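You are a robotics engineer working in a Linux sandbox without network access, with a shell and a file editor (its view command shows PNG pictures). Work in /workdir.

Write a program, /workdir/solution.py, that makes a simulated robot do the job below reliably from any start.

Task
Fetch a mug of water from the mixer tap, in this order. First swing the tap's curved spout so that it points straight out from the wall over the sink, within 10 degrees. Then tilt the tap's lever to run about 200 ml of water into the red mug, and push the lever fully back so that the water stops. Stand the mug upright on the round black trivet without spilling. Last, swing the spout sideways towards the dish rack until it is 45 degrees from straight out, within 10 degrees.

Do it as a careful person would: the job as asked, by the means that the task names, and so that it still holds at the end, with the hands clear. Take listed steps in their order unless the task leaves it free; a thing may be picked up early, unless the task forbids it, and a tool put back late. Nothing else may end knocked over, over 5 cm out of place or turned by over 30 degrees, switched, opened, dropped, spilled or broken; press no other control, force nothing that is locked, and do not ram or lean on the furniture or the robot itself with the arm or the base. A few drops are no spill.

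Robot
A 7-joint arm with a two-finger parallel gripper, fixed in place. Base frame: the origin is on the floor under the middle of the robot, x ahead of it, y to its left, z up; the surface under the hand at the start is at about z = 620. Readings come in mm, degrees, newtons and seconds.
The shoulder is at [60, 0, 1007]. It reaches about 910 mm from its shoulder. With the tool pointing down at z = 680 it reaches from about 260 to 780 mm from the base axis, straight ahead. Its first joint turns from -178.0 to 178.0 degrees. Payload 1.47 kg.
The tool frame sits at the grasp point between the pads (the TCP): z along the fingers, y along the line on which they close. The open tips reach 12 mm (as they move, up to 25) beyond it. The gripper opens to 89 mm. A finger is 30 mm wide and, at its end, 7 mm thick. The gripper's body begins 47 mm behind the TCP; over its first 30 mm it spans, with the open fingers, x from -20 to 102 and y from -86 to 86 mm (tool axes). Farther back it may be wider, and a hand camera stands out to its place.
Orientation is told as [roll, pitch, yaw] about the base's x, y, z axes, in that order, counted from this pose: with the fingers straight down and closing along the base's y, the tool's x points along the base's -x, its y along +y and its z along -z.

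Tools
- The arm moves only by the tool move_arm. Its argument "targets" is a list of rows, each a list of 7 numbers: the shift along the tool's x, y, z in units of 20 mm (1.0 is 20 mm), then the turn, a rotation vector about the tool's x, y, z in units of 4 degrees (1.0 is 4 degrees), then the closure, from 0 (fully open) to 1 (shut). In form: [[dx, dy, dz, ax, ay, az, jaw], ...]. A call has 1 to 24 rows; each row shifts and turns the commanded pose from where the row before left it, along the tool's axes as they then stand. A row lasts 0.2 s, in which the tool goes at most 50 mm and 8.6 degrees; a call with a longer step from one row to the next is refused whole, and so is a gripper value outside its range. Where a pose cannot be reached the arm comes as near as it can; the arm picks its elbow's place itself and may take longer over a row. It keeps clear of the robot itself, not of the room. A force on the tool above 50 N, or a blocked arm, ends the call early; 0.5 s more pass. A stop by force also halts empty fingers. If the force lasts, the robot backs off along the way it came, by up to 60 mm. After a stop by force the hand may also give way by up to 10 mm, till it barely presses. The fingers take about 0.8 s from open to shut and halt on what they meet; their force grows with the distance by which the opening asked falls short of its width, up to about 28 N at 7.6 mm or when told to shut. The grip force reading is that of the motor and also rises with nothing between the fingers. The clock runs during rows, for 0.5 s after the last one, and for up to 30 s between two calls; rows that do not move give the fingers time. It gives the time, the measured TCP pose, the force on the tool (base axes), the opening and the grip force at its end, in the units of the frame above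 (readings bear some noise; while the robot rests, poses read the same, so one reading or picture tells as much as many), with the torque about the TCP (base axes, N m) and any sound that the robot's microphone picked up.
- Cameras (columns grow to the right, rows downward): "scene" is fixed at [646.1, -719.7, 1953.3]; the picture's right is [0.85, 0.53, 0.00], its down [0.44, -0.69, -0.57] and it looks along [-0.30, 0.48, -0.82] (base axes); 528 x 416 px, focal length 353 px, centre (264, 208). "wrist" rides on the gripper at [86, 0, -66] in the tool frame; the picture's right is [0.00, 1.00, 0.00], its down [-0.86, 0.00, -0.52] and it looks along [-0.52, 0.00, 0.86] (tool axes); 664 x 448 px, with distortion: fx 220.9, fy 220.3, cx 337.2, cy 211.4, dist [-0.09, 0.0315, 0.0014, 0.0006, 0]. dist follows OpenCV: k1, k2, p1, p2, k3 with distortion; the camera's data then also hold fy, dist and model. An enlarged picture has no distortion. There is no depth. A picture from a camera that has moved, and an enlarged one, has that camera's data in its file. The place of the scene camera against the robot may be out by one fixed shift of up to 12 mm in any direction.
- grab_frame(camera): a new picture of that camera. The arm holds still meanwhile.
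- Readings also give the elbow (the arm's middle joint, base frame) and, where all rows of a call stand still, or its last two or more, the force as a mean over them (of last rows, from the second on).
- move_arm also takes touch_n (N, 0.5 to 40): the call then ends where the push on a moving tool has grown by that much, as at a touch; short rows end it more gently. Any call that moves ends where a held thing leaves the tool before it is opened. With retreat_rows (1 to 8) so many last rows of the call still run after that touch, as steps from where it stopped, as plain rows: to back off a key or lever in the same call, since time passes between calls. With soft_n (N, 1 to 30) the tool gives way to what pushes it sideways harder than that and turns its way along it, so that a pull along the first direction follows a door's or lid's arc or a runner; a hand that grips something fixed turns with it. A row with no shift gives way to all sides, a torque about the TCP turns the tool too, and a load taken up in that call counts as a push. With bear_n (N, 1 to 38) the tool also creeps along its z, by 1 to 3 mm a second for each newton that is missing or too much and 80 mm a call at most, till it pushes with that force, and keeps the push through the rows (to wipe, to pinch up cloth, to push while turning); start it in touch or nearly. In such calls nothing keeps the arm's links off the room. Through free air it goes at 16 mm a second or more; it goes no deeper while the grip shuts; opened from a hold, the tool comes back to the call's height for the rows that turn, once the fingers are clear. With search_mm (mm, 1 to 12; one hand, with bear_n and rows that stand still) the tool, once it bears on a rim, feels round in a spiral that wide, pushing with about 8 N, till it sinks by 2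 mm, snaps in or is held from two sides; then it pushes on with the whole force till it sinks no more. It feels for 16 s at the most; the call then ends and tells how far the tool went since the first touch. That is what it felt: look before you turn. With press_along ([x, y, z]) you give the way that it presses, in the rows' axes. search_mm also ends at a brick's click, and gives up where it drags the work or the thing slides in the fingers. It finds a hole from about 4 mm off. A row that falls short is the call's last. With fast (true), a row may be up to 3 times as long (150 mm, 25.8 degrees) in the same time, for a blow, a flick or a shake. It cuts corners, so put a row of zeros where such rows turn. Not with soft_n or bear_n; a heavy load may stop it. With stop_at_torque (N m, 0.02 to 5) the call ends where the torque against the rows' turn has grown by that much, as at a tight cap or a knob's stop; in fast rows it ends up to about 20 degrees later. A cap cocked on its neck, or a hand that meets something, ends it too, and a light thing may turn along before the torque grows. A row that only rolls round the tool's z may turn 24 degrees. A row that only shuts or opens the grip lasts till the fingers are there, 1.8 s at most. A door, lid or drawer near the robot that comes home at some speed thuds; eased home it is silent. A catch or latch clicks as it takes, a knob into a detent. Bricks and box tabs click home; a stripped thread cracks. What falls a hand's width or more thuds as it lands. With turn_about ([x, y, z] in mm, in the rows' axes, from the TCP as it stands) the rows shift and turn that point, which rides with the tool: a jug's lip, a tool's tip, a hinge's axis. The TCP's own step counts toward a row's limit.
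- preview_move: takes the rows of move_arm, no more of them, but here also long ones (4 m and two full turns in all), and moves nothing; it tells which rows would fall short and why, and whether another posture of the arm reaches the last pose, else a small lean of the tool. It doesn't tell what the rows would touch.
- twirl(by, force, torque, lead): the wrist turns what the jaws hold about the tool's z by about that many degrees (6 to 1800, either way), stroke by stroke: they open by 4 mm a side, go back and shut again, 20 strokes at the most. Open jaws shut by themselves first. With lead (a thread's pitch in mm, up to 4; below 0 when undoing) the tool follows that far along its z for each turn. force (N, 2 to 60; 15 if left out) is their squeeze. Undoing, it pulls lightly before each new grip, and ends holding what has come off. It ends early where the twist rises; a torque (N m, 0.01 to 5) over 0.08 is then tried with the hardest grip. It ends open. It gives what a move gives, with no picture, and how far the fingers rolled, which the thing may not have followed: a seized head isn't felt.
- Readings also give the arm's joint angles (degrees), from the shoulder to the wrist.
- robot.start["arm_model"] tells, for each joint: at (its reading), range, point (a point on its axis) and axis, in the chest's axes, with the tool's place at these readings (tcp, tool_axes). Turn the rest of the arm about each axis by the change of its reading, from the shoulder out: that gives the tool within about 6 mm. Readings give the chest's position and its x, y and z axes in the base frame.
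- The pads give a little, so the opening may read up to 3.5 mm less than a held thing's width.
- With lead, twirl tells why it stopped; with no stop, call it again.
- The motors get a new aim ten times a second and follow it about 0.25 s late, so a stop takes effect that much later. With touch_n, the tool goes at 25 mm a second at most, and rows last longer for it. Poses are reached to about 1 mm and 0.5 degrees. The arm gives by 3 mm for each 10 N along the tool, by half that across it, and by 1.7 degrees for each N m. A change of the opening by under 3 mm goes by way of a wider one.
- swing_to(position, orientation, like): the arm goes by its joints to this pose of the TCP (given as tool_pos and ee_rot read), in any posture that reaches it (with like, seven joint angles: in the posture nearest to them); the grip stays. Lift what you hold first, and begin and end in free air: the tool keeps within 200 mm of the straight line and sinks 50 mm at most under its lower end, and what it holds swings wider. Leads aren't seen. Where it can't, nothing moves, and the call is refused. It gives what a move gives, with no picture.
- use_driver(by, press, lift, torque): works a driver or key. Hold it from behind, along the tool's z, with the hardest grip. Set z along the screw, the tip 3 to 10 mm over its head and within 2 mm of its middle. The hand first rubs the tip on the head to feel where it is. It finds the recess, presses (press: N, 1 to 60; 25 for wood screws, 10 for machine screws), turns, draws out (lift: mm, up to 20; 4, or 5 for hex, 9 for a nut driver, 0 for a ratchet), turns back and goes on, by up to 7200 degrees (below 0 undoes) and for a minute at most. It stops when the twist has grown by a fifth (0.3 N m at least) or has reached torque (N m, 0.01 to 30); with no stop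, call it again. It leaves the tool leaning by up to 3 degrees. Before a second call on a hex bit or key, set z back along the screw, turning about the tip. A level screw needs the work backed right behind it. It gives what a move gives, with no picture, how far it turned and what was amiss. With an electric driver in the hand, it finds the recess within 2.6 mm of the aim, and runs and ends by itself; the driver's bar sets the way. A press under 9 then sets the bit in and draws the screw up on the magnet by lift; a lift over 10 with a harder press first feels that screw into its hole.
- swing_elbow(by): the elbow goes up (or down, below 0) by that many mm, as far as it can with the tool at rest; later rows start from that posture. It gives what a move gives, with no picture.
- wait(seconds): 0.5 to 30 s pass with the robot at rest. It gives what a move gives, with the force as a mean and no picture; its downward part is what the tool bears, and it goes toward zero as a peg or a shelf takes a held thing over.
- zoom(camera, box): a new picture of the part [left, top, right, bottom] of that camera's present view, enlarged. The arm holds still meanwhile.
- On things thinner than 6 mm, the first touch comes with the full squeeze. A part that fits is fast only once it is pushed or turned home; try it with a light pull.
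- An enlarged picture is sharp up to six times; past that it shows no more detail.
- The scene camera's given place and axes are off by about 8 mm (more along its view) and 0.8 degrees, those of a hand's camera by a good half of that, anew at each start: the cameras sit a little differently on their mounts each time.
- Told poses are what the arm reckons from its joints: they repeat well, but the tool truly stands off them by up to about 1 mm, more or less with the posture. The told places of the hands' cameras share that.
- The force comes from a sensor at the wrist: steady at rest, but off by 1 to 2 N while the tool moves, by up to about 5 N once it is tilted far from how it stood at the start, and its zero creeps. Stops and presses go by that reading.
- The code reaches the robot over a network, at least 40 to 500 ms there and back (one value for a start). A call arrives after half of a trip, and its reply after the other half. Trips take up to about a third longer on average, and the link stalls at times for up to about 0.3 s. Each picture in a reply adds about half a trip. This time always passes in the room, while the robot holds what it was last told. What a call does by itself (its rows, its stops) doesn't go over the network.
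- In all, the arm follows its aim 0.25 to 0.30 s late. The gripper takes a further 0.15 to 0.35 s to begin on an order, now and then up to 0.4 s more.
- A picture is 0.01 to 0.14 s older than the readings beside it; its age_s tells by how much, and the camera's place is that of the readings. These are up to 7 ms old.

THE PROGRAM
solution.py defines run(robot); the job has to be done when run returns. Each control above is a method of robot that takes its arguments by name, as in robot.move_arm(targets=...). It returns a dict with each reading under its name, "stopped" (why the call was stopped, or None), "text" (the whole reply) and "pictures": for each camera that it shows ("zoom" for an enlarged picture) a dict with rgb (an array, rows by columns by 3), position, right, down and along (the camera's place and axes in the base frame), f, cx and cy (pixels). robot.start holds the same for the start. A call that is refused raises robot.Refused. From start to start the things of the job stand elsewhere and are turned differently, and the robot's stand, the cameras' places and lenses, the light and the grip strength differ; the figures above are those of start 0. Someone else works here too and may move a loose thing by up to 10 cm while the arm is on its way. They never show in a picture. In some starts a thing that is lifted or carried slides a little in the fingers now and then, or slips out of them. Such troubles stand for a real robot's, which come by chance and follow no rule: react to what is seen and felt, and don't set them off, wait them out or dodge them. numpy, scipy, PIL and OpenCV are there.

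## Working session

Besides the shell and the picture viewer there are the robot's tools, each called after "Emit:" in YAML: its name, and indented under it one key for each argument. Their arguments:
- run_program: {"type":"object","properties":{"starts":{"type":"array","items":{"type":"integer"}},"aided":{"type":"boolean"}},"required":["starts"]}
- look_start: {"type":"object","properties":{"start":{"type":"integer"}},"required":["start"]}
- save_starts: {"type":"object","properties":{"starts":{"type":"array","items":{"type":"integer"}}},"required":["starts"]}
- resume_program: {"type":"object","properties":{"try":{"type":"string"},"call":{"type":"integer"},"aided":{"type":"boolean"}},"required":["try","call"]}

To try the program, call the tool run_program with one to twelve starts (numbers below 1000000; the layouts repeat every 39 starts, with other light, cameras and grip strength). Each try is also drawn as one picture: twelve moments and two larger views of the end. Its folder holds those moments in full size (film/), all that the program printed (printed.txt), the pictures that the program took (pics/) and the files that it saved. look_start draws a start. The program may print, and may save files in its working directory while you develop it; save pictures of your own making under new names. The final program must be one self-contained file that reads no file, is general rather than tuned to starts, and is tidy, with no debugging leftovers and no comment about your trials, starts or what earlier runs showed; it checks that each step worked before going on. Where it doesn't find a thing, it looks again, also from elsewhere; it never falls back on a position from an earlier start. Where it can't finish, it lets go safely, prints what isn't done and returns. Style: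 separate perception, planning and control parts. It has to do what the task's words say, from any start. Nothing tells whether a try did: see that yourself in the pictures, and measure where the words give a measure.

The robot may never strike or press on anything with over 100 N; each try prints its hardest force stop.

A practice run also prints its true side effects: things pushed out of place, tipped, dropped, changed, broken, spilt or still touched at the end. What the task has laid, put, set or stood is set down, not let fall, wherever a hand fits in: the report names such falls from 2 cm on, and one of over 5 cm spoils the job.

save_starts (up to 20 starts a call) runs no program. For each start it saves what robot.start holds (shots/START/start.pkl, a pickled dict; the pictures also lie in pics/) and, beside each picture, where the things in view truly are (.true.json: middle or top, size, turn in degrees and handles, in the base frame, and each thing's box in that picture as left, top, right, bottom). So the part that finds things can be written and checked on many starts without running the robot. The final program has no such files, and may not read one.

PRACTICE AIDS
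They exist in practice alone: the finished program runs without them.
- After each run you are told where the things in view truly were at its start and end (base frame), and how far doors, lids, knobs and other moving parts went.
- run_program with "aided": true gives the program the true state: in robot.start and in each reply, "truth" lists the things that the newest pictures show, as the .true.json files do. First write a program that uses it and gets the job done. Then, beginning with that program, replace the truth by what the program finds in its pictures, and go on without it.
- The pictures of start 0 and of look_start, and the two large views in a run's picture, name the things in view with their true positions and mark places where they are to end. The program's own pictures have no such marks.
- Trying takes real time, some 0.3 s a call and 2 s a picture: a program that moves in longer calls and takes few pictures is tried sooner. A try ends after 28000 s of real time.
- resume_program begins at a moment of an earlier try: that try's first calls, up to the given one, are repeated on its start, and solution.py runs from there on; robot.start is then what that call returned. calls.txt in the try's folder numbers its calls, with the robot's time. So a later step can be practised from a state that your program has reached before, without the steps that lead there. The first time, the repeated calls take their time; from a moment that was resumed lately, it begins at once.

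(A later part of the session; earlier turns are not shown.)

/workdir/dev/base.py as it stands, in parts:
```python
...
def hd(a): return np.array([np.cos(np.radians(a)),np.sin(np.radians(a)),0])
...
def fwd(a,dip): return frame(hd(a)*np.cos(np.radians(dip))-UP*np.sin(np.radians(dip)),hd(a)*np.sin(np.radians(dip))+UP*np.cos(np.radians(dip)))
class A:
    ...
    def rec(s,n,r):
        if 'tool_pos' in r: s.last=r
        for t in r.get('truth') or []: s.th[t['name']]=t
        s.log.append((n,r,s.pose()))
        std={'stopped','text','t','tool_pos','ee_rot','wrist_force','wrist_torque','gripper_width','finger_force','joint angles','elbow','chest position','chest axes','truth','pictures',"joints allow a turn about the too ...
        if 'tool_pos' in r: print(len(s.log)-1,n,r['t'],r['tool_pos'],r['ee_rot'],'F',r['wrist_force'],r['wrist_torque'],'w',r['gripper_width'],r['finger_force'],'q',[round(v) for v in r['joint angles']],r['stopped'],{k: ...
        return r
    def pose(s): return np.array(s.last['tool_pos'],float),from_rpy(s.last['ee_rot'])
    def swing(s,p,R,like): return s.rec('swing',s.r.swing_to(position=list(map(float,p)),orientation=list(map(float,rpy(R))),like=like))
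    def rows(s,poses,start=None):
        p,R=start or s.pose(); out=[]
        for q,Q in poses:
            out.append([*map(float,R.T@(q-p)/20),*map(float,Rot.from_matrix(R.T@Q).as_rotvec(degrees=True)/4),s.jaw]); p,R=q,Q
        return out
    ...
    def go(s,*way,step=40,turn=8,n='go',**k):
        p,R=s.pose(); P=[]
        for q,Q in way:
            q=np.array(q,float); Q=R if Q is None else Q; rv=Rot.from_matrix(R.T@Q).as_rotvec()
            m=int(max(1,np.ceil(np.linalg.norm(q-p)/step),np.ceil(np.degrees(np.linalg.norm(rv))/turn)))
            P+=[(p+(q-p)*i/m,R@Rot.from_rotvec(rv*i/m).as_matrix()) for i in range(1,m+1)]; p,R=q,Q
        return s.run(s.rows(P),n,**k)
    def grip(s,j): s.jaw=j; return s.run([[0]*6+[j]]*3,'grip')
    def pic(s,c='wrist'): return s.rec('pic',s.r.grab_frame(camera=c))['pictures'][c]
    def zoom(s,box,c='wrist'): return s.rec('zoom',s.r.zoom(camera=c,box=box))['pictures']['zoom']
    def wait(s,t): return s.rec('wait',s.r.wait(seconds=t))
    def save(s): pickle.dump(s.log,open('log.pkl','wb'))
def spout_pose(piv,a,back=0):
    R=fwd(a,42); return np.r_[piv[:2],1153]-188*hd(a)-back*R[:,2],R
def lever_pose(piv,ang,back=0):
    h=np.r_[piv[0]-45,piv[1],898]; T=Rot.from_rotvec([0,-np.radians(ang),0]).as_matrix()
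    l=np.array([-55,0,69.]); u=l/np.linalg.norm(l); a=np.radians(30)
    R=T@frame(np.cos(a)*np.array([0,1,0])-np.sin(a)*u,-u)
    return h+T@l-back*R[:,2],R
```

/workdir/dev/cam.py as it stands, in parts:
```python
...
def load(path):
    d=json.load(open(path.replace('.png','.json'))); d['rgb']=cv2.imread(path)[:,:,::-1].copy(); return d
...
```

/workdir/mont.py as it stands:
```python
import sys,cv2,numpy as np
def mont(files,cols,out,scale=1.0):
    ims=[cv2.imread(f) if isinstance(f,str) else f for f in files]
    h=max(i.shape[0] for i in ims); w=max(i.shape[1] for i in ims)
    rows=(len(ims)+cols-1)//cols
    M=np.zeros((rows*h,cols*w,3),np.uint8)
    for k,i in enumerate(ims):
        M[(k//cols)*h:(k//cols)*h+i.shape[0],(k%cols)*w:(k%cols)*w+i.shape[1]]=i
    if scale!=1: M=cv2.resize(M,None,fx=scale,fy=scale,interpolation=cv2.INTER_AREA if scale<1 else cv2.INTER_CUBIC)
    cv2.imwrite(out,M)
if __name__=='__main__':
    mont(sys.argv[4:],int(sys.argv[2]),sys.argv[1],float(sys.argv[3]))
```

View /workdir/view/a.png

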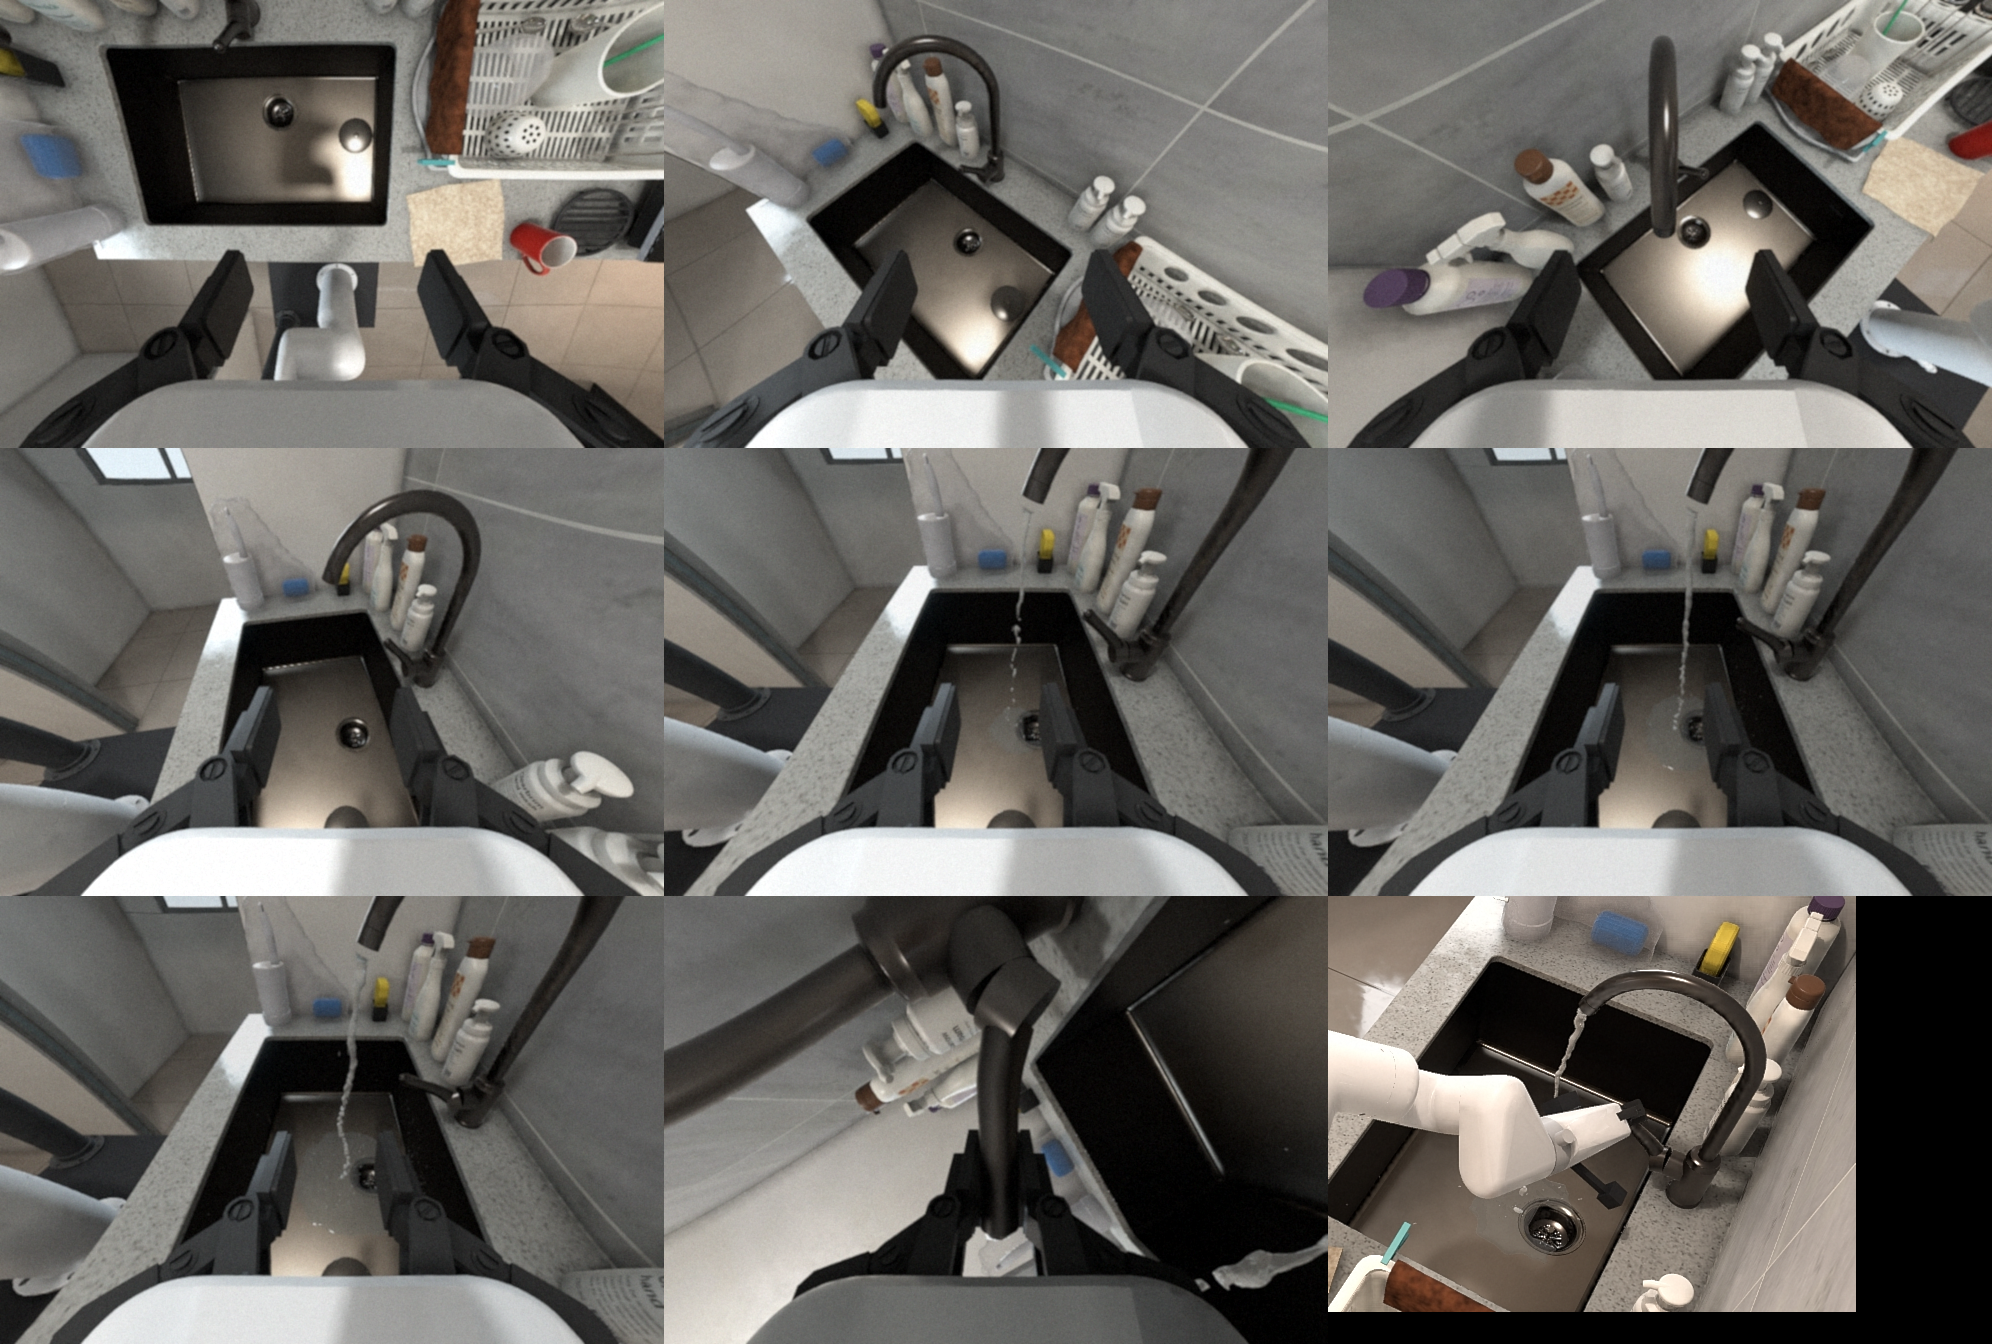

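```bash
cd /workdir && cat > dev/p_camera.py <<'E'
# ---------------------------------------------------------------- perception: cameras

class View:
    """A picture with its camera; mount is the camera's (turn, shift) off its told place."""

    def __init__(self, picture, mount=np.zeros(6)):
        self.rgb = np.ascontiguousarray(picture["rgb"], np.uint8)
        self.grey = cv2.cvtColor(self.rgb, cv2.COLOR_RGB2GRAY).astype(np.float32)
        told = np.column_stack([picture[k] for k in ("right", "down", "along")])
        self.axes = told @ Rotation.from_rotvec(mount[:3]).as_matrix()
        self.origin = np.asarray(picture["position"], float) + told @ mount[3:]
        self.focal = np.array([picture["f"], picture.get("fy", picture["f"])])
        self.centre = np.array([picture["cx"], picture["cy"]]) - 0.5
        self.dist = np.asarray(picture.get("dist", np.zeros(5)), float)
        self.size = np.array(self.grey.shape[::-1])

    def _distort(self, flat):
        k1, k2, p1, p2, k3 = self.dist
        x, y = flat[..., 0], flat[..., 1]
        r2 = x * x + y * y
        gain = 1 + r2 * (k1 + r2 * (k2 + r2 * k3))
        return np.stack([x * gain + 2 * p1 * x * y + p2 * (r2 + 2 * x * x),
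                         y * gain + 2 * p2 * x * y + p1 * (r2 + 2 * y * y)], -1)

    def project(self, points):
        """Pixels of base-frame points; NaN for those far outside the lens's field."""
        local = (np.asarray(points, float) - self.origin) @ self.axes
        ahead = local[..., 2] > 0.42 * np.linalg.norm(local[..., :2], axis=-1)
        flat = local[..., :2] / np.where(ahead, local[..., 2], np.nan)[..., None]
        return self._distort(flat) * self.focal + self.centre

    def local_rays(self, pixels):
        seen = (np.asarray(pixels, float) - self.centre) / self.focal
        flat = seen
        for _ in range(25 if self.dist.any() else 0):
            flat = flat + 0.6 * (seen - self._distort(flat))
        return unit(np.concatenate([flat, np.ones_like(flat[..., :1])], -1))

    def rays(self, pixels):
        return self.local_rays(pixels) @ self.axes.T

    def at_height(self, pixels, z):
        rays = self.rays(pixels)
        return self.origin + rays * ((z - self.origin[2]) / rays[..., 2:])

    def sample(self, image, pixels):
        """Values of a one-channel image at these pixels; NaN outside it."""
        pixels = np.nan_to_num(pixels, nan=-9.0)
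        return ndimage.map_coordinates(image, [pixels[..., 1], pixels[..., 0]], order=1,
                                       cval=np.nan, output=np.float32)
E
cat > dev/head.py <<'E'
import itertools, numpy as np, cv2, pickle, json
from scipy import ndimage
from scipy.optimize import least_squares
from scipy.spatial.transform import Rotation
np.set_printoptions(precision=2,suppress=True,linewidth=170)
def unit(v): v=np.asarray(v,float); return v/np.linalg.norm(v,axis=-1,keepdims=True)
def ortho(v,o,a,b,w,h,s):
    g=np.mgrid[0:h,0:w]; X=np.array(o)+g[1][...,None]*s*np.array(a)+g[0][...,None]*s*np.array(b)
    m=np.nan_to_num(v.project(X),nan=-9).astype(np.float32)
    return cv2.remap(v.rgb[:,:,::-1].copy(),m[...,0],m[...,1],cv2.INTER_CUBIC)
def grid(im,step,col=(0,255,0)):
    o=im.copy(); o[::step]=col; o[:,::step]=col; return cv2.addWeighted(im,0.7,o,0.3,0)
def gam(im,g=0.6): return (255*(im/255.)**g).astype(np.uint8)
E
cat > dev/t1.py <<'E'
import sys,time; sys.path+=['dev','.']
exec(open('dev/head.py').read()); exec(open('dev/p_camera.py').read())
from mont import mont
L=pickle.load(open('runs/005_start0/log.pkl','rb'))
P={i:r['pictures'] for i,(n,r,_) in enumerate(L) if r.get('pictures')}
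print({i:list(p) for i,p in P.items()})
def handmask(v):
    m=np.full(v.grey.shape,255,np.uint8)
    cv2.fillPoly(m,[np.array([[0,448],[0,410],[120,315],[215,230],[450,230],[545,315],[664,410],[664,448]])],0); return m
def calib(pics):
    V=[View(p) for p in pics]; sift=cv2.SIFT_create(1500,contrastThreshold=0.02,enable_precise_upscale=True); F=[]
    for v in V:
        k,d=sift.detectAndCompute(v.grey.astype(np.uint8),handmask(v)); F.append((v.local_rays([x.pt for x in k]),np.sqrt(d/d.sum(1,keepdims=True))))
    I=[];A=[];B=[]
    for i,j in itertools.combinations(range(len(V)),2):
        if np.linalg.norm(V[i].origin-V[j].origin)<60: continue
        for m,n in cv2.BFMatcher().knnMatch(F[i][1],F[j][1],k=2):
            if m.distance<0.8*n.distance: I.append((i,j)); A.append(F[i][0][m.queryIdx]); B.append(F[j][0][m.trainIdx])
    I=np.array(I);A=np.array(A);B=np.array(B); AX=np.array([v.axes for v in V]); O=np.array([v.origin for v in V])
    def res(m):
        R=AX@Rotation.from_rotvec(m[:3]).as_matrix(); C=O+AX@m[3:]
        a=np.einsum('nij,nj->ni',R[I[:,0]],A); b=np.einsum('nij,nj->ni',R[I[:,1]],B); t=unit(C[I[:,1]]-C[I[:,0]])
        na=np.cross(t,a); nb=np.cross(t,b)
        return 221*np.sum(na*b,1)/np.sqrt((na**2).sum(1)+(nb**2).sum(1))
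    S=np.array([.008]*3+[5]*3); m=np.zeros(6)
    for gate,sc in((8,2),(2.5,.6),(1.2,.3)):
        ok=np.abs(res(m))<gate
        r=least_squares(lambda m:np.r_[res(m)[ok],0.3*m/S],m,x_scale=S,loss='cauchy',f_scale=sc); m=r.x
    from collections import Counter
    print('n',ok.sum(),len(ok),'mad',np.median(abs(res(m)[ok])).round(2),'rot',np.degrees(m[:3]),'t',m[3:],'sd',(0.3*np.sqrt(np.diag(np.linalg.inv(r.jac.T@r.jac))))*([57.3]*3+[1]*3),{(int(a),int(b)):c for (a,b),c in Counter(map(tuple,I[ok])).items()})
    return m
t=time.time()
W=[i for i in P if 'wrist' in P[i]]
m=calib([P[i]['wrist'] for i in (0,2,4,6,13,15,18)]); print(time.time()-t)
calib([P[i]['wrist'] for i in (0,2,4)])
calib([P[i]['wrist'] for i in (0,2,4,6)])
L3=pickle.load(open('runs/003_start0/log.pkl','rb'))
calib([P[0]['wrist']]+[r['pictures']['wrist'] for n,r in L3 if 'wrist' in r['pictures']])
np.save('dev/m0.npy',m)
ims=[gam(grid(ortho(View(P[i]['wrist'],m),[426,176,1200],[1,0,0],[0,0,-1],350*2,600*2,.5),100)) for i in(29,39,49)]
mont(ims,3,'view/a.png',0.75)
ims=[gam(grid(ortho(View(P[16]['zoom'],m),[476,176,1250],[1,0,0],[0,0,-1],300*3,300*3,1/3),75)),gam(grid(ortho(View(P[18]['wrist'],m),[596,176,1008],[1,0,0],[0,0,-1],900,900,1/5),50))]
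mont(ims,2,'view/b.png',1)
E
python3 dev/t1.py
```

```text
{0: ['scene', 'wrist'], 2: ['wrist'], 4: ['wrist'], 6: ['wrist'], 8: ['wrist'], 13: ['wrist'], 15: ['wrist'], 16: ['zoom'], 18: ['wrist'], 21: ['wrist'], 24: ['wrist'], 25: ['zoom'], 29: ['wrist'], 34: ['wrist'], 35: ['zoom'], 39: ['wrist'], 44: ['wrist'], 45: ['zoom'], 49: ['wrist'], 59: ['wrist']}
n 242 799 mad 0.2 rot [-0.1  -0.11  0.31] t [ 1.27  1.69 -0.71] sd [0.06 0.04 0.05 0.46 0.62 0.61] {(0, 1): 36, (0, 2): 7, (0, 3): 25, (0, 4): 33, (0, 5): 2, (1, 2): 6, (1, 3): 12, (1, 4): 22, (1, 5): 4, (2, 3): 1, (2, 4): 15, (2, 5): 28, (3, 4): 39, (3, 5): 2, (4, 5): 9, (5, 6): 1}
0.6074590682983398
n 49 128 mad 0.18 rot [0.06 0.06 0.23] t [ 0.    6.39 -5.05] sd [0.15 0.09 0.17 1.01 1.65 1.24] {(0, 1): 35, (0, 2): 7, (1, 2): 7}
n 87 227 mad 0.16 rot [-0.11  0.07  0.02] t [ 0.23  2.71 -2.61] sd [0.13 0.05 0.14 0.63 1.49 0.88] {(0, 1): 35, (0, 2): 6, (0, 3): 25, (1, 2): 7, (1, 3): 12, (2, 3): 2}
n 92 317 mad 0.29 rot [0.03 0.04 0.11] t [ 1.8   2.55 -1.71] sd [0.05 0.04 0.09 0.55 0.37 0.44] {(0, 1): 17, (0, 2): 4, (0, 3): 4, (0, 4): 4, (1, 2): 23, (1, 3): 14, (2, 3): 20, (2, 4): 1, (3, 4): 5}
```

View /workdir/view/a.png

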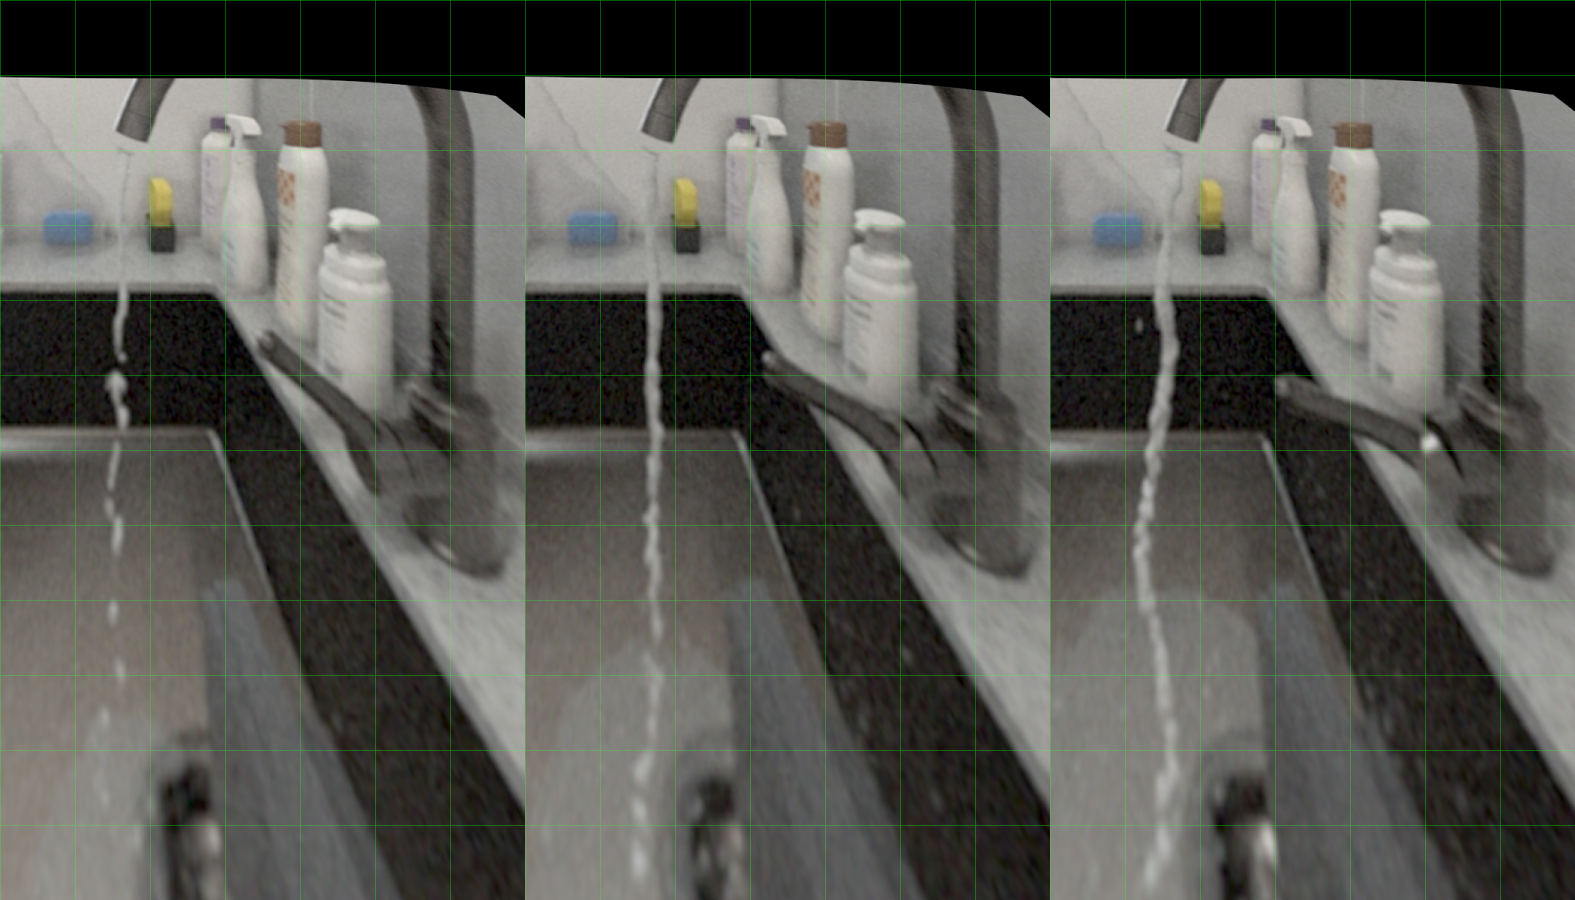

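View /workdir/view/b.png

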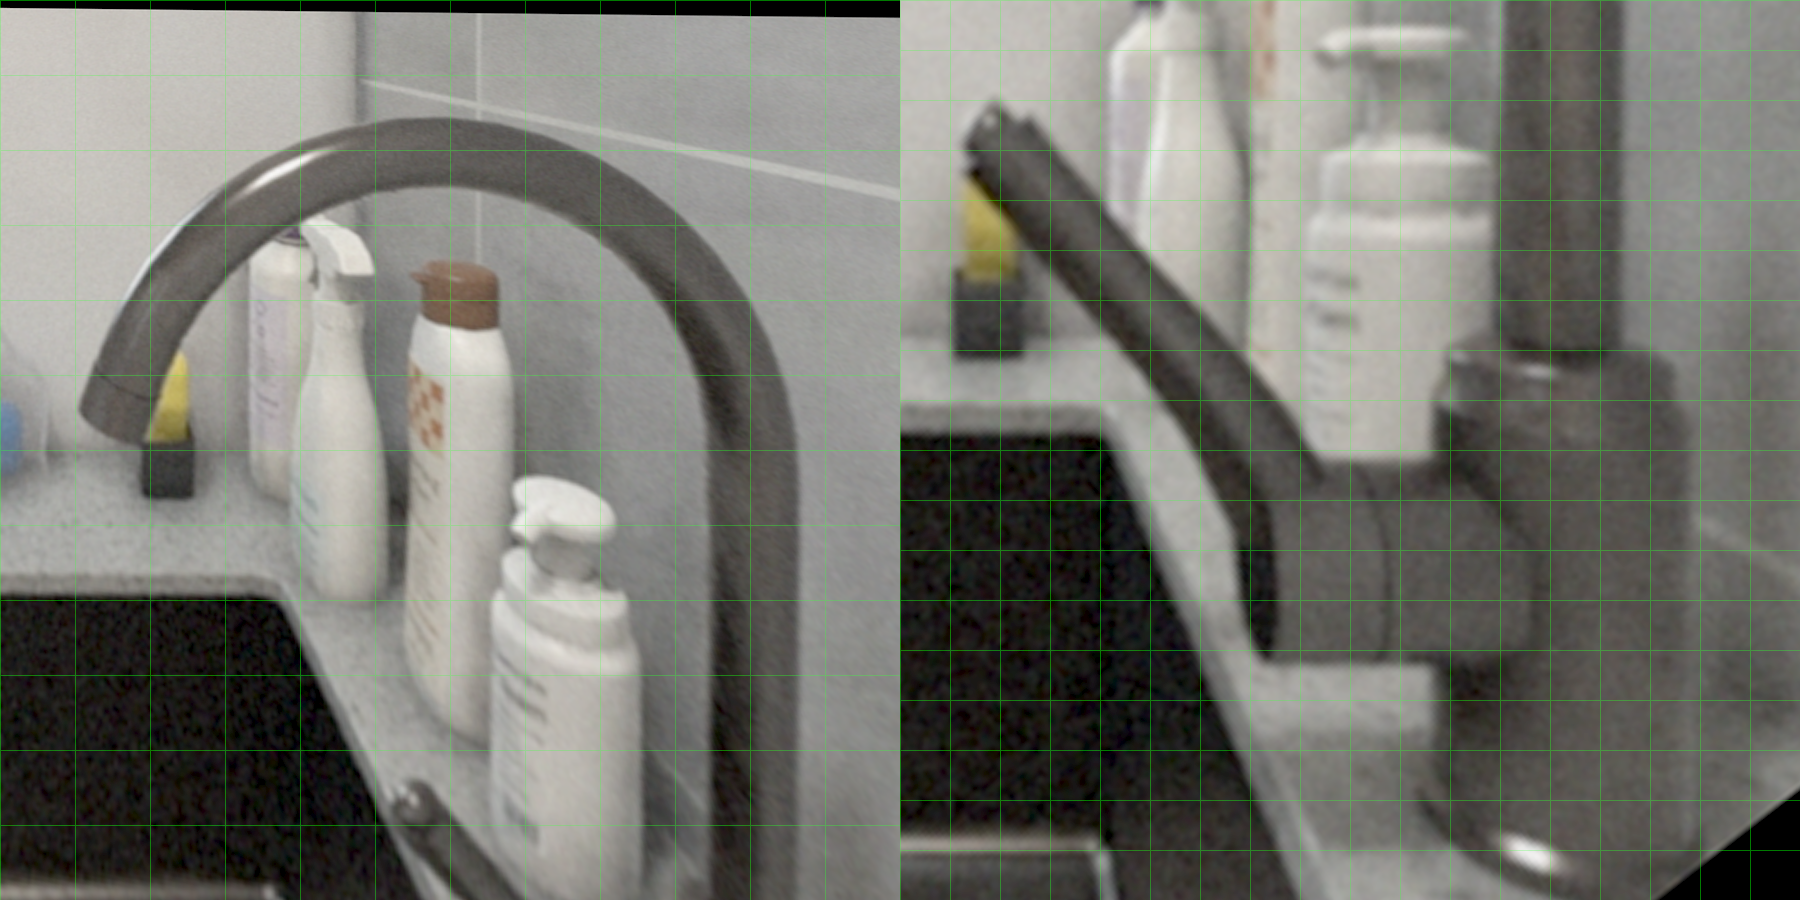

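```bash
cd /workdir && python3 - <<'E'
s=open('dev/base.py').read()
s=s.replace("l=np.array([-55,0,69.]); u=l/np.linalg.norm(l);","l=np.array([-54,0,69.]); u=np.array([-.682,0,.731]);")
s=s.replace("r['tool_pos'],r['ee_rot'],'F',r['wrist_force'],r['wrist_torque'],","r['tool_pos'],'F',r['wrist_force'],r['wrist_torque'],'el',[round(v) for v in r['elbow']],")
open('dev/base.py','w').write(s)
E
cat > dev/aided.py <<'E'
def run(robot):
    a=A(robot)
    try: job(a)
    finally: a.save()
def mugof(a):
    m=a.th['mug']; print('MUG',m); return np.r_[(np.array(m['centre'])-19*hd(m['yaw']))[:2],m['foot_top_z'][1]],m['yaw']
def wrap(x): return (x+180)%360-180
def radial(p): return np.degrees(np.arctan2(p[1],p[0]-60))
def carry(a,way,**k):
    P=[]
    for (p,h),(q,g) in zip(way,way[1:]):
        n=int(abs(g-h)//60)+1; P+=[(p+(q-p)*i/n,fwd(h+(g-h)*i/n,60)) for i in range(1,n+1)]
    return a.go(*P,n='carry',**k)
def job(a):
    piv=np.array(a.th['tap spout']['pivot']); T=np.r_[piv[:2],846]
    a.swing([420,0,1300],fwd(0,60),[0,-35,0,105,0,85,0]); a.pic()
    a.go((T+[-290,-260,420],fwd(40,35))); a.pic()
    a.go((T+[-290,130,420],fwd(-40,40))); a.pic()
    a.go(spout_pose(piv,-40,100)); a.pic()
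    a.go(spout_pose(piv,-40),step=20)
    a.grip(1)
    a.go(*[spout_pose(piv,t) for t in np.linspace(-37.5,0,16)],n='spout')
    a.grip(0); a.go(spout_pose(piv,0,100)); a.pic()
    m,yaw=mugof(a); h=radial(m)
    a.go((T+[-290,-300,400],fwd(-20,60)),(m+300*UP-120*hd(h),fwd(h,60))); a.pic()
    m,yaw=mugof(a); ax=min((yaw,yaw+180),key=lambda y:abs(wrap(y-h))); off=wrap(ax-h); h=h+off-np.clip(off,-25,25)
    a.go((m+70*UP,fwd(h,60))); a.pic(); a.zoom([200,140,470,360])
    m,yaw=mugof(a); a.go((m+30*UP,None)); a.wait(1.5); g=m-22*UP
    a.go((g,fwd(h,60)),step=10,touch_n=6); a.grip(1)
    a.go((g+35*UP,None),step=12); a.wait(1.5); a.pic(); mugof(a)
    z=g[2]+35-846; spot=T+[-220,0,-226+73]; H=70
    lane=[(T+[-420,-520,z],0),(T+[-410,-290,z],H),(T+[-270,-100,z],H),(T+[-270,-100,-226+73+40],H),(spot+25*UP,H)]
    carry(a,[(g+35*UP,h)]+lane,step=25,turn=6); a.pic(); mugof(a)
    a.go((spot-10*UP,None),step=4,touch_n=4); a.wait(.5); a.grip(0)
    a.go((spot+92*UP,None),step=20); a.pic(); a.zoom([200,140,470,360]); mugof(a)
    gate=(T+[-240,-150,200],fwd(H,45))
    a.go((T+[-260,-110,30],fwd(H,60)),gate); a.pic()
    a.jaw=.5; a.go(lever_pose(piv,0,110)); a.pic()
    a.go(lever_pose(piv,0),step=20); a.grip(1); p0=a.pose()[0]
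    def ang():
        v=a.pose()[0]-[piv[0]-45,0,898]; w=p0-[piv[0]-45,0,898]; return np.degrees(np.arctan2(w[2],-w[0])-np.arctan2(v[2],-v[0]))
    OPEN=14
    a.run(a.rows([lever_pose(piv,t) for t in np.linspace(0,OPEN,4)[1:]],lever_pose(piv,0)),'open'); print('ANG',ang())
    for k in range(3):
        r=a.wait(1); a.pic('scene'); print('ANG',ang(),a.th['tap lever']['now']); mugof(a)
    a.run(a.rows([lever_pose(piv,t) for t in np.linspace(OPEN,-4,5)[1:]],lever_pose(piv,OPEN)),'close'); print('ANG',ang())
    a.run(a.rows([lever_pose(piv,-1)],lever_pose(piv,-4)),'relax')
    a.grip(.5); a.go(lever_pose(piv,0,110),step=25); a.pic(); print(a.th['tap lever']['now'])
    a.jaw=0; a.go(gate); a.pic()
    a.go((T+[-260,-110,30],fwd(H,60)),(spot+92*UP,None)); a.pic(); a.zoom([200,140,470,360]); m,_=mugof(a)
    a.go((m+30*UP,None)); a.wait(1.5); g=m-22*UP
    a.go((g,fwd(H,60)),step=10,touch_n=6); a.grip(1)
    a.go((g+25*UP,None),step=12); a.wait(1.5); a.wait(1.5); a.pic(); mugof(a)
    tr=np.array(a.th['trivet']['top']); h=radial(tr)
    carry(a,lane[::-1]+[(np.r_[tr[0],tr[1]+130,864+73+30],h)],step=20,turn=5); a.pic(); mugof(a)
    tr=np.array(a.th['trivet']['top'])
    a.go((tr+(73+25)*UP,None),step=20); a.pic()
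    a.go((tr+(73-10)*UP,None),step=4,touch_n=5); a.wait(.5); a.grip(0)
    a.go((tr+(73+92)*UP,None),step=20); a.pic(); mugof(a)
    a.go((T+[-380,-560,350],fwd(-50,60)),(T+[-290,-300,400],fwd(-20,60)),spout_pose(piv,0,100)); a.pic()
    a.go(spout_pose(piv,0),step=20); a.grip(1)
    a.go(*[spout_pose(piv,t) for t in np.linspace(2.5,45,18)],n='spout')
    a.grip(0); a.go(spout_pose(piv,45,120)); a.pic()
E
cat dev/base.py dev/aided.py > solution.py
```

```text
(no output)
```

Emit:
run_program:
  starts: [0]
  aided: true

```text
start 0: the program crashed; ended at 124 s after 70 calls; force stops 0; side effects: mug is still touched; picture: runs/006_start0/film.png
truly, at the start (base frame, mm): tap spout middle [665.0, 227.0, 1127.0], turned to -40.0 degrees (shut 0.0, open 60.0); mug middle [235.0, -477.0, 893.0], turned -179.0 degrees; trivet top [290.0, -630.0, 864.0], turned -90.0 degrees; peg jaw middle [440.0, -175.0, 965.0], turned to -1.8 degrees (shut -12.0, open 22.0); clothes peg middle [440.0, -176.0, 950.0], turned -90.0 degrees
truly, at the end (base frame, mm): tap spout middle [647.0, 176.0, 1127.0], turned to -0.1 degrees (shut 0.0, open 60.0); mug middle [277.0, -484.0, 943.0], turned 136.0 degrees; trivet top [290.0, -630.0, 864.0], turned -90.0 degrees; trivet middle [290.0, -630.0, 855.0], turned -90.0 degrees; tall glass middle [488.0, -558.0, 938.0], turned -90.0 degrees; beige cloth middle [277.0, -295.0, 848.0], its own corners [[154.0, -205.0, 821.0], [188.0, -431.0, 850.0], [401.0, -381.0, 848.0], [357.0, -159.0, 850.0]], 99% lying open; dotted bowl middle [494.0, -362.0, 901.0], turned -90.0 degrees; tall glass middle [568.0, -563.0, 938.0], turned -90.0 degrees; hob less key middle [253.0, -780.0, 906.0], slid to -0.0 (shut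 0.0, open 2.0); dish rack middle [577.0, -416.0, 905.0], turned -90.0 degrees; cutlery cup middle [595.0, -435.0, 930.0], turned -90.0 degrees; drip tray middle [578.0, -397.0, 855.0], turned -90.0 degrees; small bottle brush middle [607.0, -449.0, 964.0], turned -141.0 degrees; peg jaw middle [440.0, -175.0, 965.0], turned to -1.8 degrees (shut -12.0, open 22.0); clear plastic tub middle [595.0, -301.0, 921.0], turned -90.0 degrees; teaspoon middle [682.0, -500.0, 875.0], turned 82.0 degrees
truly, parts that move: tap spout turns from 0 (shut) to 60 (open) degrees: -40 at the start, -40 to -0.1 on the way, -0.1 at the end; peg jaw turns from -12 (shut) to 22 (open) degrees: -1.8 at the start, -1.8 to -1.8 on the way, -1.8 at the end; first sink socket switch turns from 0 (shut) to 16 (open) degrees: 0 at the start, 0 to 0 on the way, 0 at the end; hand soap pump slides from 0 (shut) to 12 (open) mm: -0 at the start, -0 to -0 on the way, -0 at the end; bottle wash pump slides from 0 (shut) to 12 (open) mm: -0 at the start, -0 to -0 on the way, -0 at the end; second sink socket switch turns from 0 (shut) to 16 (open) degrees: 0 at the start, 0 to 0 on the way, 0 at the end; scouring cream flip cap turns from 0 (shut) to 150 (open) degrees: -0 at the start, -0 to -0 on the way, -0 at the end; dish soap pump slides from 0 (shut) to 12 (open) mm: -0 at the start, -0 to -0 on the way, -0 at the end
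, 715.0], 'handles': [[512.0, 104.0, 675.0]]}
59 go 96.5 [505.0, 177.3, 745.4] F [0.1, 0.2, 0.3] [-0.02, 0.0, -0.02] el [240, -76, 1232] w 88.7 0.0 q [145, -34, -130, 139, 24, 3, -87] None {}
60 wait 98.7 [504.3, 177.1, 745.2] F [0.0, -0.1, -0.1] [0.02, -0.02, -0.02] el [240, -75, 1232] w 88.7 0.1 q [145, -34, -130, 139, 24, 3, -87] None {'mean force': [0.05, -0.02, -0.04]}
61 go 101.5 [505.4, 177.9, 694.0] F [-0.1, 0.0, -0.1] [0.0, -0.03, -0.02] el [278, -83, 1193] w 88.7 0.0 q [150, -44, -136, 137, 21, -3, -89] None {}
62 grip 103.8 [505.7, 177.6, 693.5] F [-0.8, -0.7, 1.3] [0.09, 0.04, 0.03] el [278, -85, 1191] w 77.1 28.1 q [150, -44, -135, 137, 21, -4, -89] None {'mean force': [-0.02, 0.08, 0.39]}
63 go 105.2 [504.6, 176.4, 717.7] F [0.0, -0.1, -6.1] [0.03, -0.02, -0.03] el [261, -83, 1210] w 77.1 28.4 q [147, -40, -133, 139, 21, -1, -87] None {}
64 wait 107.5 [504.8, 176.5, 717.8] F [0.1, -0.1, -6.1] [0.02, 0.0, -0.01] el [261, -83, 1210] w 77.1 27.4 q [147, -40, -133, 138, 21, -1, -87] None {'mean force': [-0.04, -0.11, -6.18]}
65 wait 109.7 [504.8, 176.5, 717.8] F [-0.1, 0.0, -6.1] [0.02, -0.02, -0.03] el [261, -83, 1210] w 77.1 27.8 q [147, -40, -133, 138, 21, -1, -87] None {'mean force': [-0.01, -0.05, -6.16]}
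MUG {'name': 'mug', 'centre': [506.0, 157.0, 692.0], 'size': [116.0, 78.0, 95.0], 'yaw': -84.0, 'tilt': 0, 'foot_top_z': [644.0, 740.0], 'handles': [[512.0, 104.0, 700.0]]}
67 carry 115.6 [386.3, -17.6, 953.6] F [-0.1, 0.1, -6.3] [0.03, -0.04, -0.03] el [-72, -125, 1243] w 77.1 27.9 q [31, -44, -48, 151, -2, 55, -78] None {}
68 carry 121.2 [302.6, -386.8, 958.6] F [-0.3, -0.4, -6.3] [0.02, -0.06, 0.02] el [-54, -35, 1280] w 77.1 27.6 q [-5, -28, -58, 143, -5, 30, -41] None {}
69 carry 123.9 [290.7, -498.6, 969.0] F [0.3, -0.6, -6.1] [0.01, 0.02, 0.0] el [73, -44, 1301] w 77.1 27.8 q [-20, -2, -44, 130, -11, 21, 14] None {}
MUG {'name': 'mug', 'centre': [277.0, -484.0, 943.0], 'size': [116.0, 78.0, 95.0], 'yaw': 136.0, 'tilt': 0, 'foot_top_z': [895.0, 990.0], 'handles': [[239.0, -447.0, 951.0]]}
Traceback (most recent call last):
  File "solution.py", line 55, in run
    try: job(a)
         ~~~^^^
  File "solution.py", line 108, in job
    tr=np.array(a.th['trivet']['top'])
                ~~~~~~~~~~~~~~^^^^^^^
KeyError: 'top'
```

```bash
cd /workdir && cat > dev/pr.sh <<'E'
#!/bin/bash
sed -E "s/'name': 'mug', //; s/'size': \[[^]]*\], //; s/, 'handles.*//; s/ None \{\}//; s/\.0([],])/\1/g; s/, /,/g; s/'mean force': /mf/; s/(F \[[^]]*\]) \[[^]]*\]/\1/" $1/printed.txt
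E
chmod +x dev/pr.sh; dev/pr.sh runs/006_start0 | head -54; ls runs/006_start0/pics | grep png | tr '\n' ' '; python3 - <<'E'
import pickle,sys,cv2
from mont import mont
L=pickle.load(open('runs/006_start0/log.pkl','rb'))
P=[(i,c,p) for i,(n,r,_) in enumerate(L) for c,p in r['pictures'].items()]
print([(i,c) for i,c,p in P])
for t in L[-1][1]['truth']:
    if t['name'] in('trivet','dish rack','drip tray','tall glass','small bottle brush'): print(t)
E
cat > dev/show.py <<'E'
import pickle,sys,cv2
sys.path.append('/workdir')
from mont import mont
L=pickle.load(open(sys.argv[1]+'/log.pkl','rb')); ims=[]
for i in map(int,sys.argv[3:]):
    im=list(L[i][1]['pictures'].values())[-1]['rgb'][:,:,::-1].copy(); cv2.putText(im,str(i),(5,25),0,.8,(0,255,0),2); ims.append(im)
mont(ims,min(3,len(ims)),'/workdir/view/a.png',float(sys.argv[2]))
E
```

```text
0 start 0.0 [320.5,-1.6,1318.8] F [0,0,0] el [83,-130,1274] w 88.7 0.1 q [87,-34,-35,70,-28,135,-144]
1 swing 3.6 [420,0.3,1300.1] F [0.2,-0.3,-0.1] el [-60,-1,1280] w 88.7 0.0 q [0,-34,0,102,0,82,0]
3 go 5.9 [436,-84,1265.5] F [0,-0.1,-0.3] el [-94,-104,1240] w 88.7 0.1 q [24,-46,-37,118,16,64,-54]
5 go 9.5 [438,303.9,1268.7] F [0.7,-1.2,-0.2] el [19,148,1262] w 88.7 0.0 q [-55,-30,86,75,-17,92,73]
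7 go 11.2 [525,346.8,1219.4] F [0.4,-0.7,-0.6] el [88,202,1224] w 88.7 0.0 q [-83,-40,102,62,-6,88,69]
9 go 13.7 [580.7,298.5,1152.6] F [0,-0.3,-0.2] el [86,194,1231] w 88.7 0.0 q [-82,-38,102,80,-7,71,70]
10 grip 15.8 [581.5,297.3,1152.6] F [0.1,-0.6,-0.2] el [86,194,1231] w 23.2 27.5 q [-82,-38,102,80,-7,71,70] None {mf[0.06,-0.61,-0.2]}
11 spout 19.8 [537.2,176.5,1152.4] F [0,0.8,0] el [-29,45,1287] w 23.2 27.8 q [-11,-28,31,130,-5,28,26]
12 grip 22.2 [537.2,175.8,1152.3] F [0,-0.3,-0.4] el [-29,46,1287] w 88.7 0.1 q [-11,-28,31,131,-5,28,26] None {mf[-0.05,-0.3,-0.36]}
13 go 23.6 [463.4,176.4,1220.6] F [0.1,-0.5,-0.5] el [-92,34,1261] w 88.7 0.0 q [-4,-40,26,128,-1,44,23]
MUG {'centre': [235,-477,893],'yaw': -179,'tilt': 0,'foot_top_z': [846,941]
15 go 28.0 [208.9,-365.9,1244.1] F [0,-0.4,-0.2] el [-60,62,1272] w 88.7 0.1 q [-35,-36,-19,112,-20,74,15]
MUG {'centre': [235,-477,893],'yaw': -179,'tilt': 0,'foot_top_z': [846,941]
17 go 30.5 [254.7,-476.3,1011.3] F [0.1,-0.4,-0.3] el [-42,-58,1281] w 88.7 0.1 q [4,-24,-73,125,-2,41,-46]
MUG {'centre': [235,-477,893],'yaw': -179,'tilt': 0,'foot_top_z': [846,941]
20 go 32.3 [253.6,-476.4,971] F [0.2,-0.5,-0.3] el [-38,-69,1280] w 88.7 0.1 q [10,-23,-80,129,-1,35,-49]
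21 wait 34.5 [253.5,-476.3,970.9] F [0,-0.4,-0.3] el [-38,-68,1280] w 88.7 0.0 q [9,-23,-80,129,-1,34,-49] None {mf[0.05,-0.38,-0.26]}
22 go 37.4 [253.6,-476.7,919.1] F [0,-0.5,-0.3] el [-34,-91,1274] w 88.7 0.0 q [21,-24,-92,132,-1,27,-51]
23 grip 39.8 [253.9,-476.4,919.8] F [0.3,-0.7,-0.2] el [-33,-91,1275] w 77.1 28.1 q [20,-24,-92,133,-1,27,-51] None {mf[-0.02,-0.79,-0.03]}
24 go 41.1 [254.1,-476.7,953.3] F [0.1,-0.4,-3.2] el [-35,-76,1279] w 77.1 27.4 q [13,-23,-84,130,0,32,-50]
25 wait 43.4 [254.1,-476.6,952.9] F [0.1,-0.4,-3.2] el [-35,-76,1279] w 77.1 27.6 q [13,-23,-84,130,0,32,-50] None {mf[0.06,-0.33,-3.15]}
MUG {'centre': [236,-477,927],'yaw': -179,'tilt': 0,'foot_top_z': [879,974]
27 carry 49.2 [398.8,0,955.2] F [-0.1,-0.3,-2.8] el [-56,-126,1251] w 77.1 27.8 q [34,-41,-48,150,0,53,-77]
28 carry 53.5 [504.5,176.7,718.9] F [-0.1,0.1,-3.1] el [259,-77,1214] w 77.1 27.4 q [149,-38,-133,138,25,0,-90]
MUG {'centre': [506,159,694],'yaw': -84,'tilt': 0,'foot_top_z': [646,741]
30 go 56.4 [504.9,176.4,693.4] F [-0.1,-0.2,-2.9] el [277,-82,1193] w 77.1 28.2 q [150,-44,-136,137,23,-3,-91] stopped in row 9: the force on the tool changed by as much as was asked; the commanded pose now lies on the row's line,as far along as the tool got {'stopped in row 9': "the force on the tool changed by as much as was asked; the commanded pose now lies on the row's line,as far along as the tool got"}
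31 wait 57.6 [505.8,175.8,693.8] F [-0.1,-0.2,-3.2] el [277,-82,1194] w 77.1 28.1 q [150,-44,-136,136,23,-3,-91] None {mf[-0.07,-0.07,-3.07]}
32 grip 59.3 [505.7,175.8,693.8] F [-0.1,0.2,0] el [277,-82,1194] w 88.7 0.0 q [150,-44,-136,136,23,-3,-91] None {mf[-0.07,0.07,-0.64]}
33 go 61.0 [504.9,175.5,784.1] F [0.1,-0.1,0] el [208,-68,1256] w 88.7 0.0 q [140,-26,-124,140,26,9,-85]
MUG {'centre': [507,158,667],'yaw': -84,'tilt': 0,'foot_top_z': [620,715]
36 go 64.5 [486.2,25,1046.1] F [-0.2,0,-0.5] el [6,-133,1268] w 88.7 0.0 q [50,-33,-57,132,19,56,-84]
38 go 69.0 [589.8,81.1,1006.9] F [-0.1,-0.1,0.1] el [131,-101,1278] w 44.1 0.0 q [101,-19,-108,122,64,56,13]
40 go 71.3 [626.5,175.7,967.7] F [0,-0.1,-0.1] el [193,-119,1245] w 44.1 0.1 q [122,-32,-112,119,66,36,11]
41 grip 73.2 [625.4,175.6,966.3] F [-3,-0.6,-0.2] el [193,-119,1245] w 18.1 28.2 q [122,-32,-112,119,66,36,12] None {mf[-1.57,-0.4,-0.21]}
42 open 74.6 [611,175.8,951.5] F [-2.4,0.7,0] el [189,-146,1232] w 18.1 28.0 q [116,-37,-106,125,78,31,-16]
ANG 13.462330553373818
43 wait 76.3 [610.9,175.8,951.5] F [-2.4,1.2,-0.1] el [189,-146,1232] w 18.1 28.2 q [116,-37,-106,125,78,31,-16] None {mf[-2.33,1.17,-0.09]}
ANG 13.501785117449352 14.3
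MUG {'centre': [507,158,667],'yaw': -84,'tilt': 0,'foot_top_z': [620,715]
45 wait 78.4 [610.9,175.8,951.4] F [-2.5,1.1,-0.1] el [189,-146,1232] w 18.1 27.5 q [116,-37,-106,125,78,31,-16] None {mf[-2.42,1.1,-0.06]}
ANG 13.553470609295319 14.4
MUG {'centre': [507,158,667],'yaw': -84,'tilt': 0,'foot_top_z': [620,715]
47 wait 80.4 [610.9,175.8,951.4] F [-2.5,1.1,-0.1] el [189,-146,1232] w 18.1 28.5 q [116,-37,-106,125,78,31,-16] None {mf[-2.47,1.08,-0.09]}
ANG 13.553470609295319 14.4
MUG {'centre': [507,158,667],'yaw': -84,'tilt': 0,'foot_top_z': [620,715]
49 close 82.2 [626.6,175.8,967.2] F [-13.5,-2.3,-4.2] el [195,-117,1246] w 18.4 28.3 q [123,-32,-114,118,64,37,15]
ANG -0.9756562857552639
50 relax 83.2 [626.4,175.8,967.1] F [-3.8,-0.6,-0.2] el [194,-118,1245] w 18.1 28.1 q [123,-32,-113,118,64,37,13]
51 grip 85.5 [626.4,175.9,967.1] F [-0.2,0,-0.4] el [194,-118,1245] w 44.5 0.0 q [123,-32,-113,118,64,36,13] None {mf[-0.45,-0.09,-0.57]}
52 go 87.4 [590.7,81.1,1007.7] F [-0.2,-0.1,-0.2] el [130,-105,1277] w 44.5 0.1 q [100,-20,-107,123,64,55,13]
0.0
54 go 91.9 [485.3,25.9,1046.3] F [0.1,0,0.3] el [5,-135,1267] w 88.7 0.1 q [50,-34,-57,132,19,56,-84]
56 go 94.8 [506.4,176,784.9] F [0.1,-0.2,0.3] el [208,-67,1256] w 88.7 0.0 q [140,-26,-124,140,27,10,-86]
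MUG {'centre': [507,158,667],'yaw': -84,'tilt': 0,'foot_top_z': [620,715]
000_scene.png 000_wrist.png 002_wrist.png 005_wrist.png 007_wrist.png 010_wrist.png 017_wrist.png 020_wrist.png 022_wrist.png 023_zoom.png 032_wrist.png 036_wrist.png 042_wrist.png 043_zoom.png 046_wrist.png 049_wrist.png 055_scene.png 057_scene.png 059_scene.png 065_wrist.png 067_wrist.png 070_wrist.png 071_zoom.png 081_wrist.png 087_wrist.png [(0, 'scene'), (0, 'wrist'), (2, 'wrist'), (4, 'wrist'), (6, 'wrist'), (8, 'wrist'), (14, 'wrist'), (16, 'wrist'), (18, 'wrist'), (19, 'zoom'), (26, 'wrist'), (29, 'wrist'), (34, 'wrist'), (35, 'zoom'), (37, 'wrist'), (39, 'wrist'), (44, 'scene'), (46, 'scene'), (48, 'scene'), (53, 'wrist'), (55, 'wrist'), (57, 'wrist'), (58, 'zoom'), (66, 'wrist'), (70, 'wrist')]
{'name': 'trivet', 'top': [290.0, -630.0, 864.0], 'size': [122.0, 122.0], 'yaw': -90.0}
{'name': 'trivet', 'centre': [290.0, -630.0, 855.0], 'size': [180.0, 180.0, 18.0], 'yaw': -90.0, 'tilt': 0, 'foot_top_z': [846.0, 864.0]}
{'name': 'tall glass', 'centre': [488.0, -558.0, 938.0], 'size': [69.0, 67.0, 141.0], 'yaw': -90.0, 'tilt': 180, 'foot_top_z': [867.0, 1009.0]}
{'name': 'tall glass', 'centre': [568.0, -563.0, 938.0], 'size': [69.0, 67.0, 141.0], 'yaw': -90.0, 'tilt': 180, 'foot_top_z': [867.0, 1009.0]}
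{'name': 'dish rack', 'centre': [577.0, -416.0, 905.0], 'size': [439.0, 329.0, 110.0], 'yaw': -90.0, 'tilt': 0, 'foot_top_z': [850.0, 960.0], 'handles': [[421.0, -416.0, 957.0]]}
{'name': 'drip tray', 'centre': [578.0, -397.0, 855.0], 'size': [487.0, 323.0, 19.0], 'yaw': -90.0, 'tilt': 0, 'foot_top_z': [846.0, 865.0]}
{'name': 'small bottle brush', 'centre': [607.0, -449.0, 964.0], 'size': [10.0, 16.0, 211.0], 'yaw': -141.0, 'tilt': 33, 'foot_top_z': [871.0, 1057.0]}
```

```bash
cd /workdir && python3 dev/show.py runs/006_start0 0.85 16 18 19 29 37 55 35 58 70
```

```text
(no output)
```

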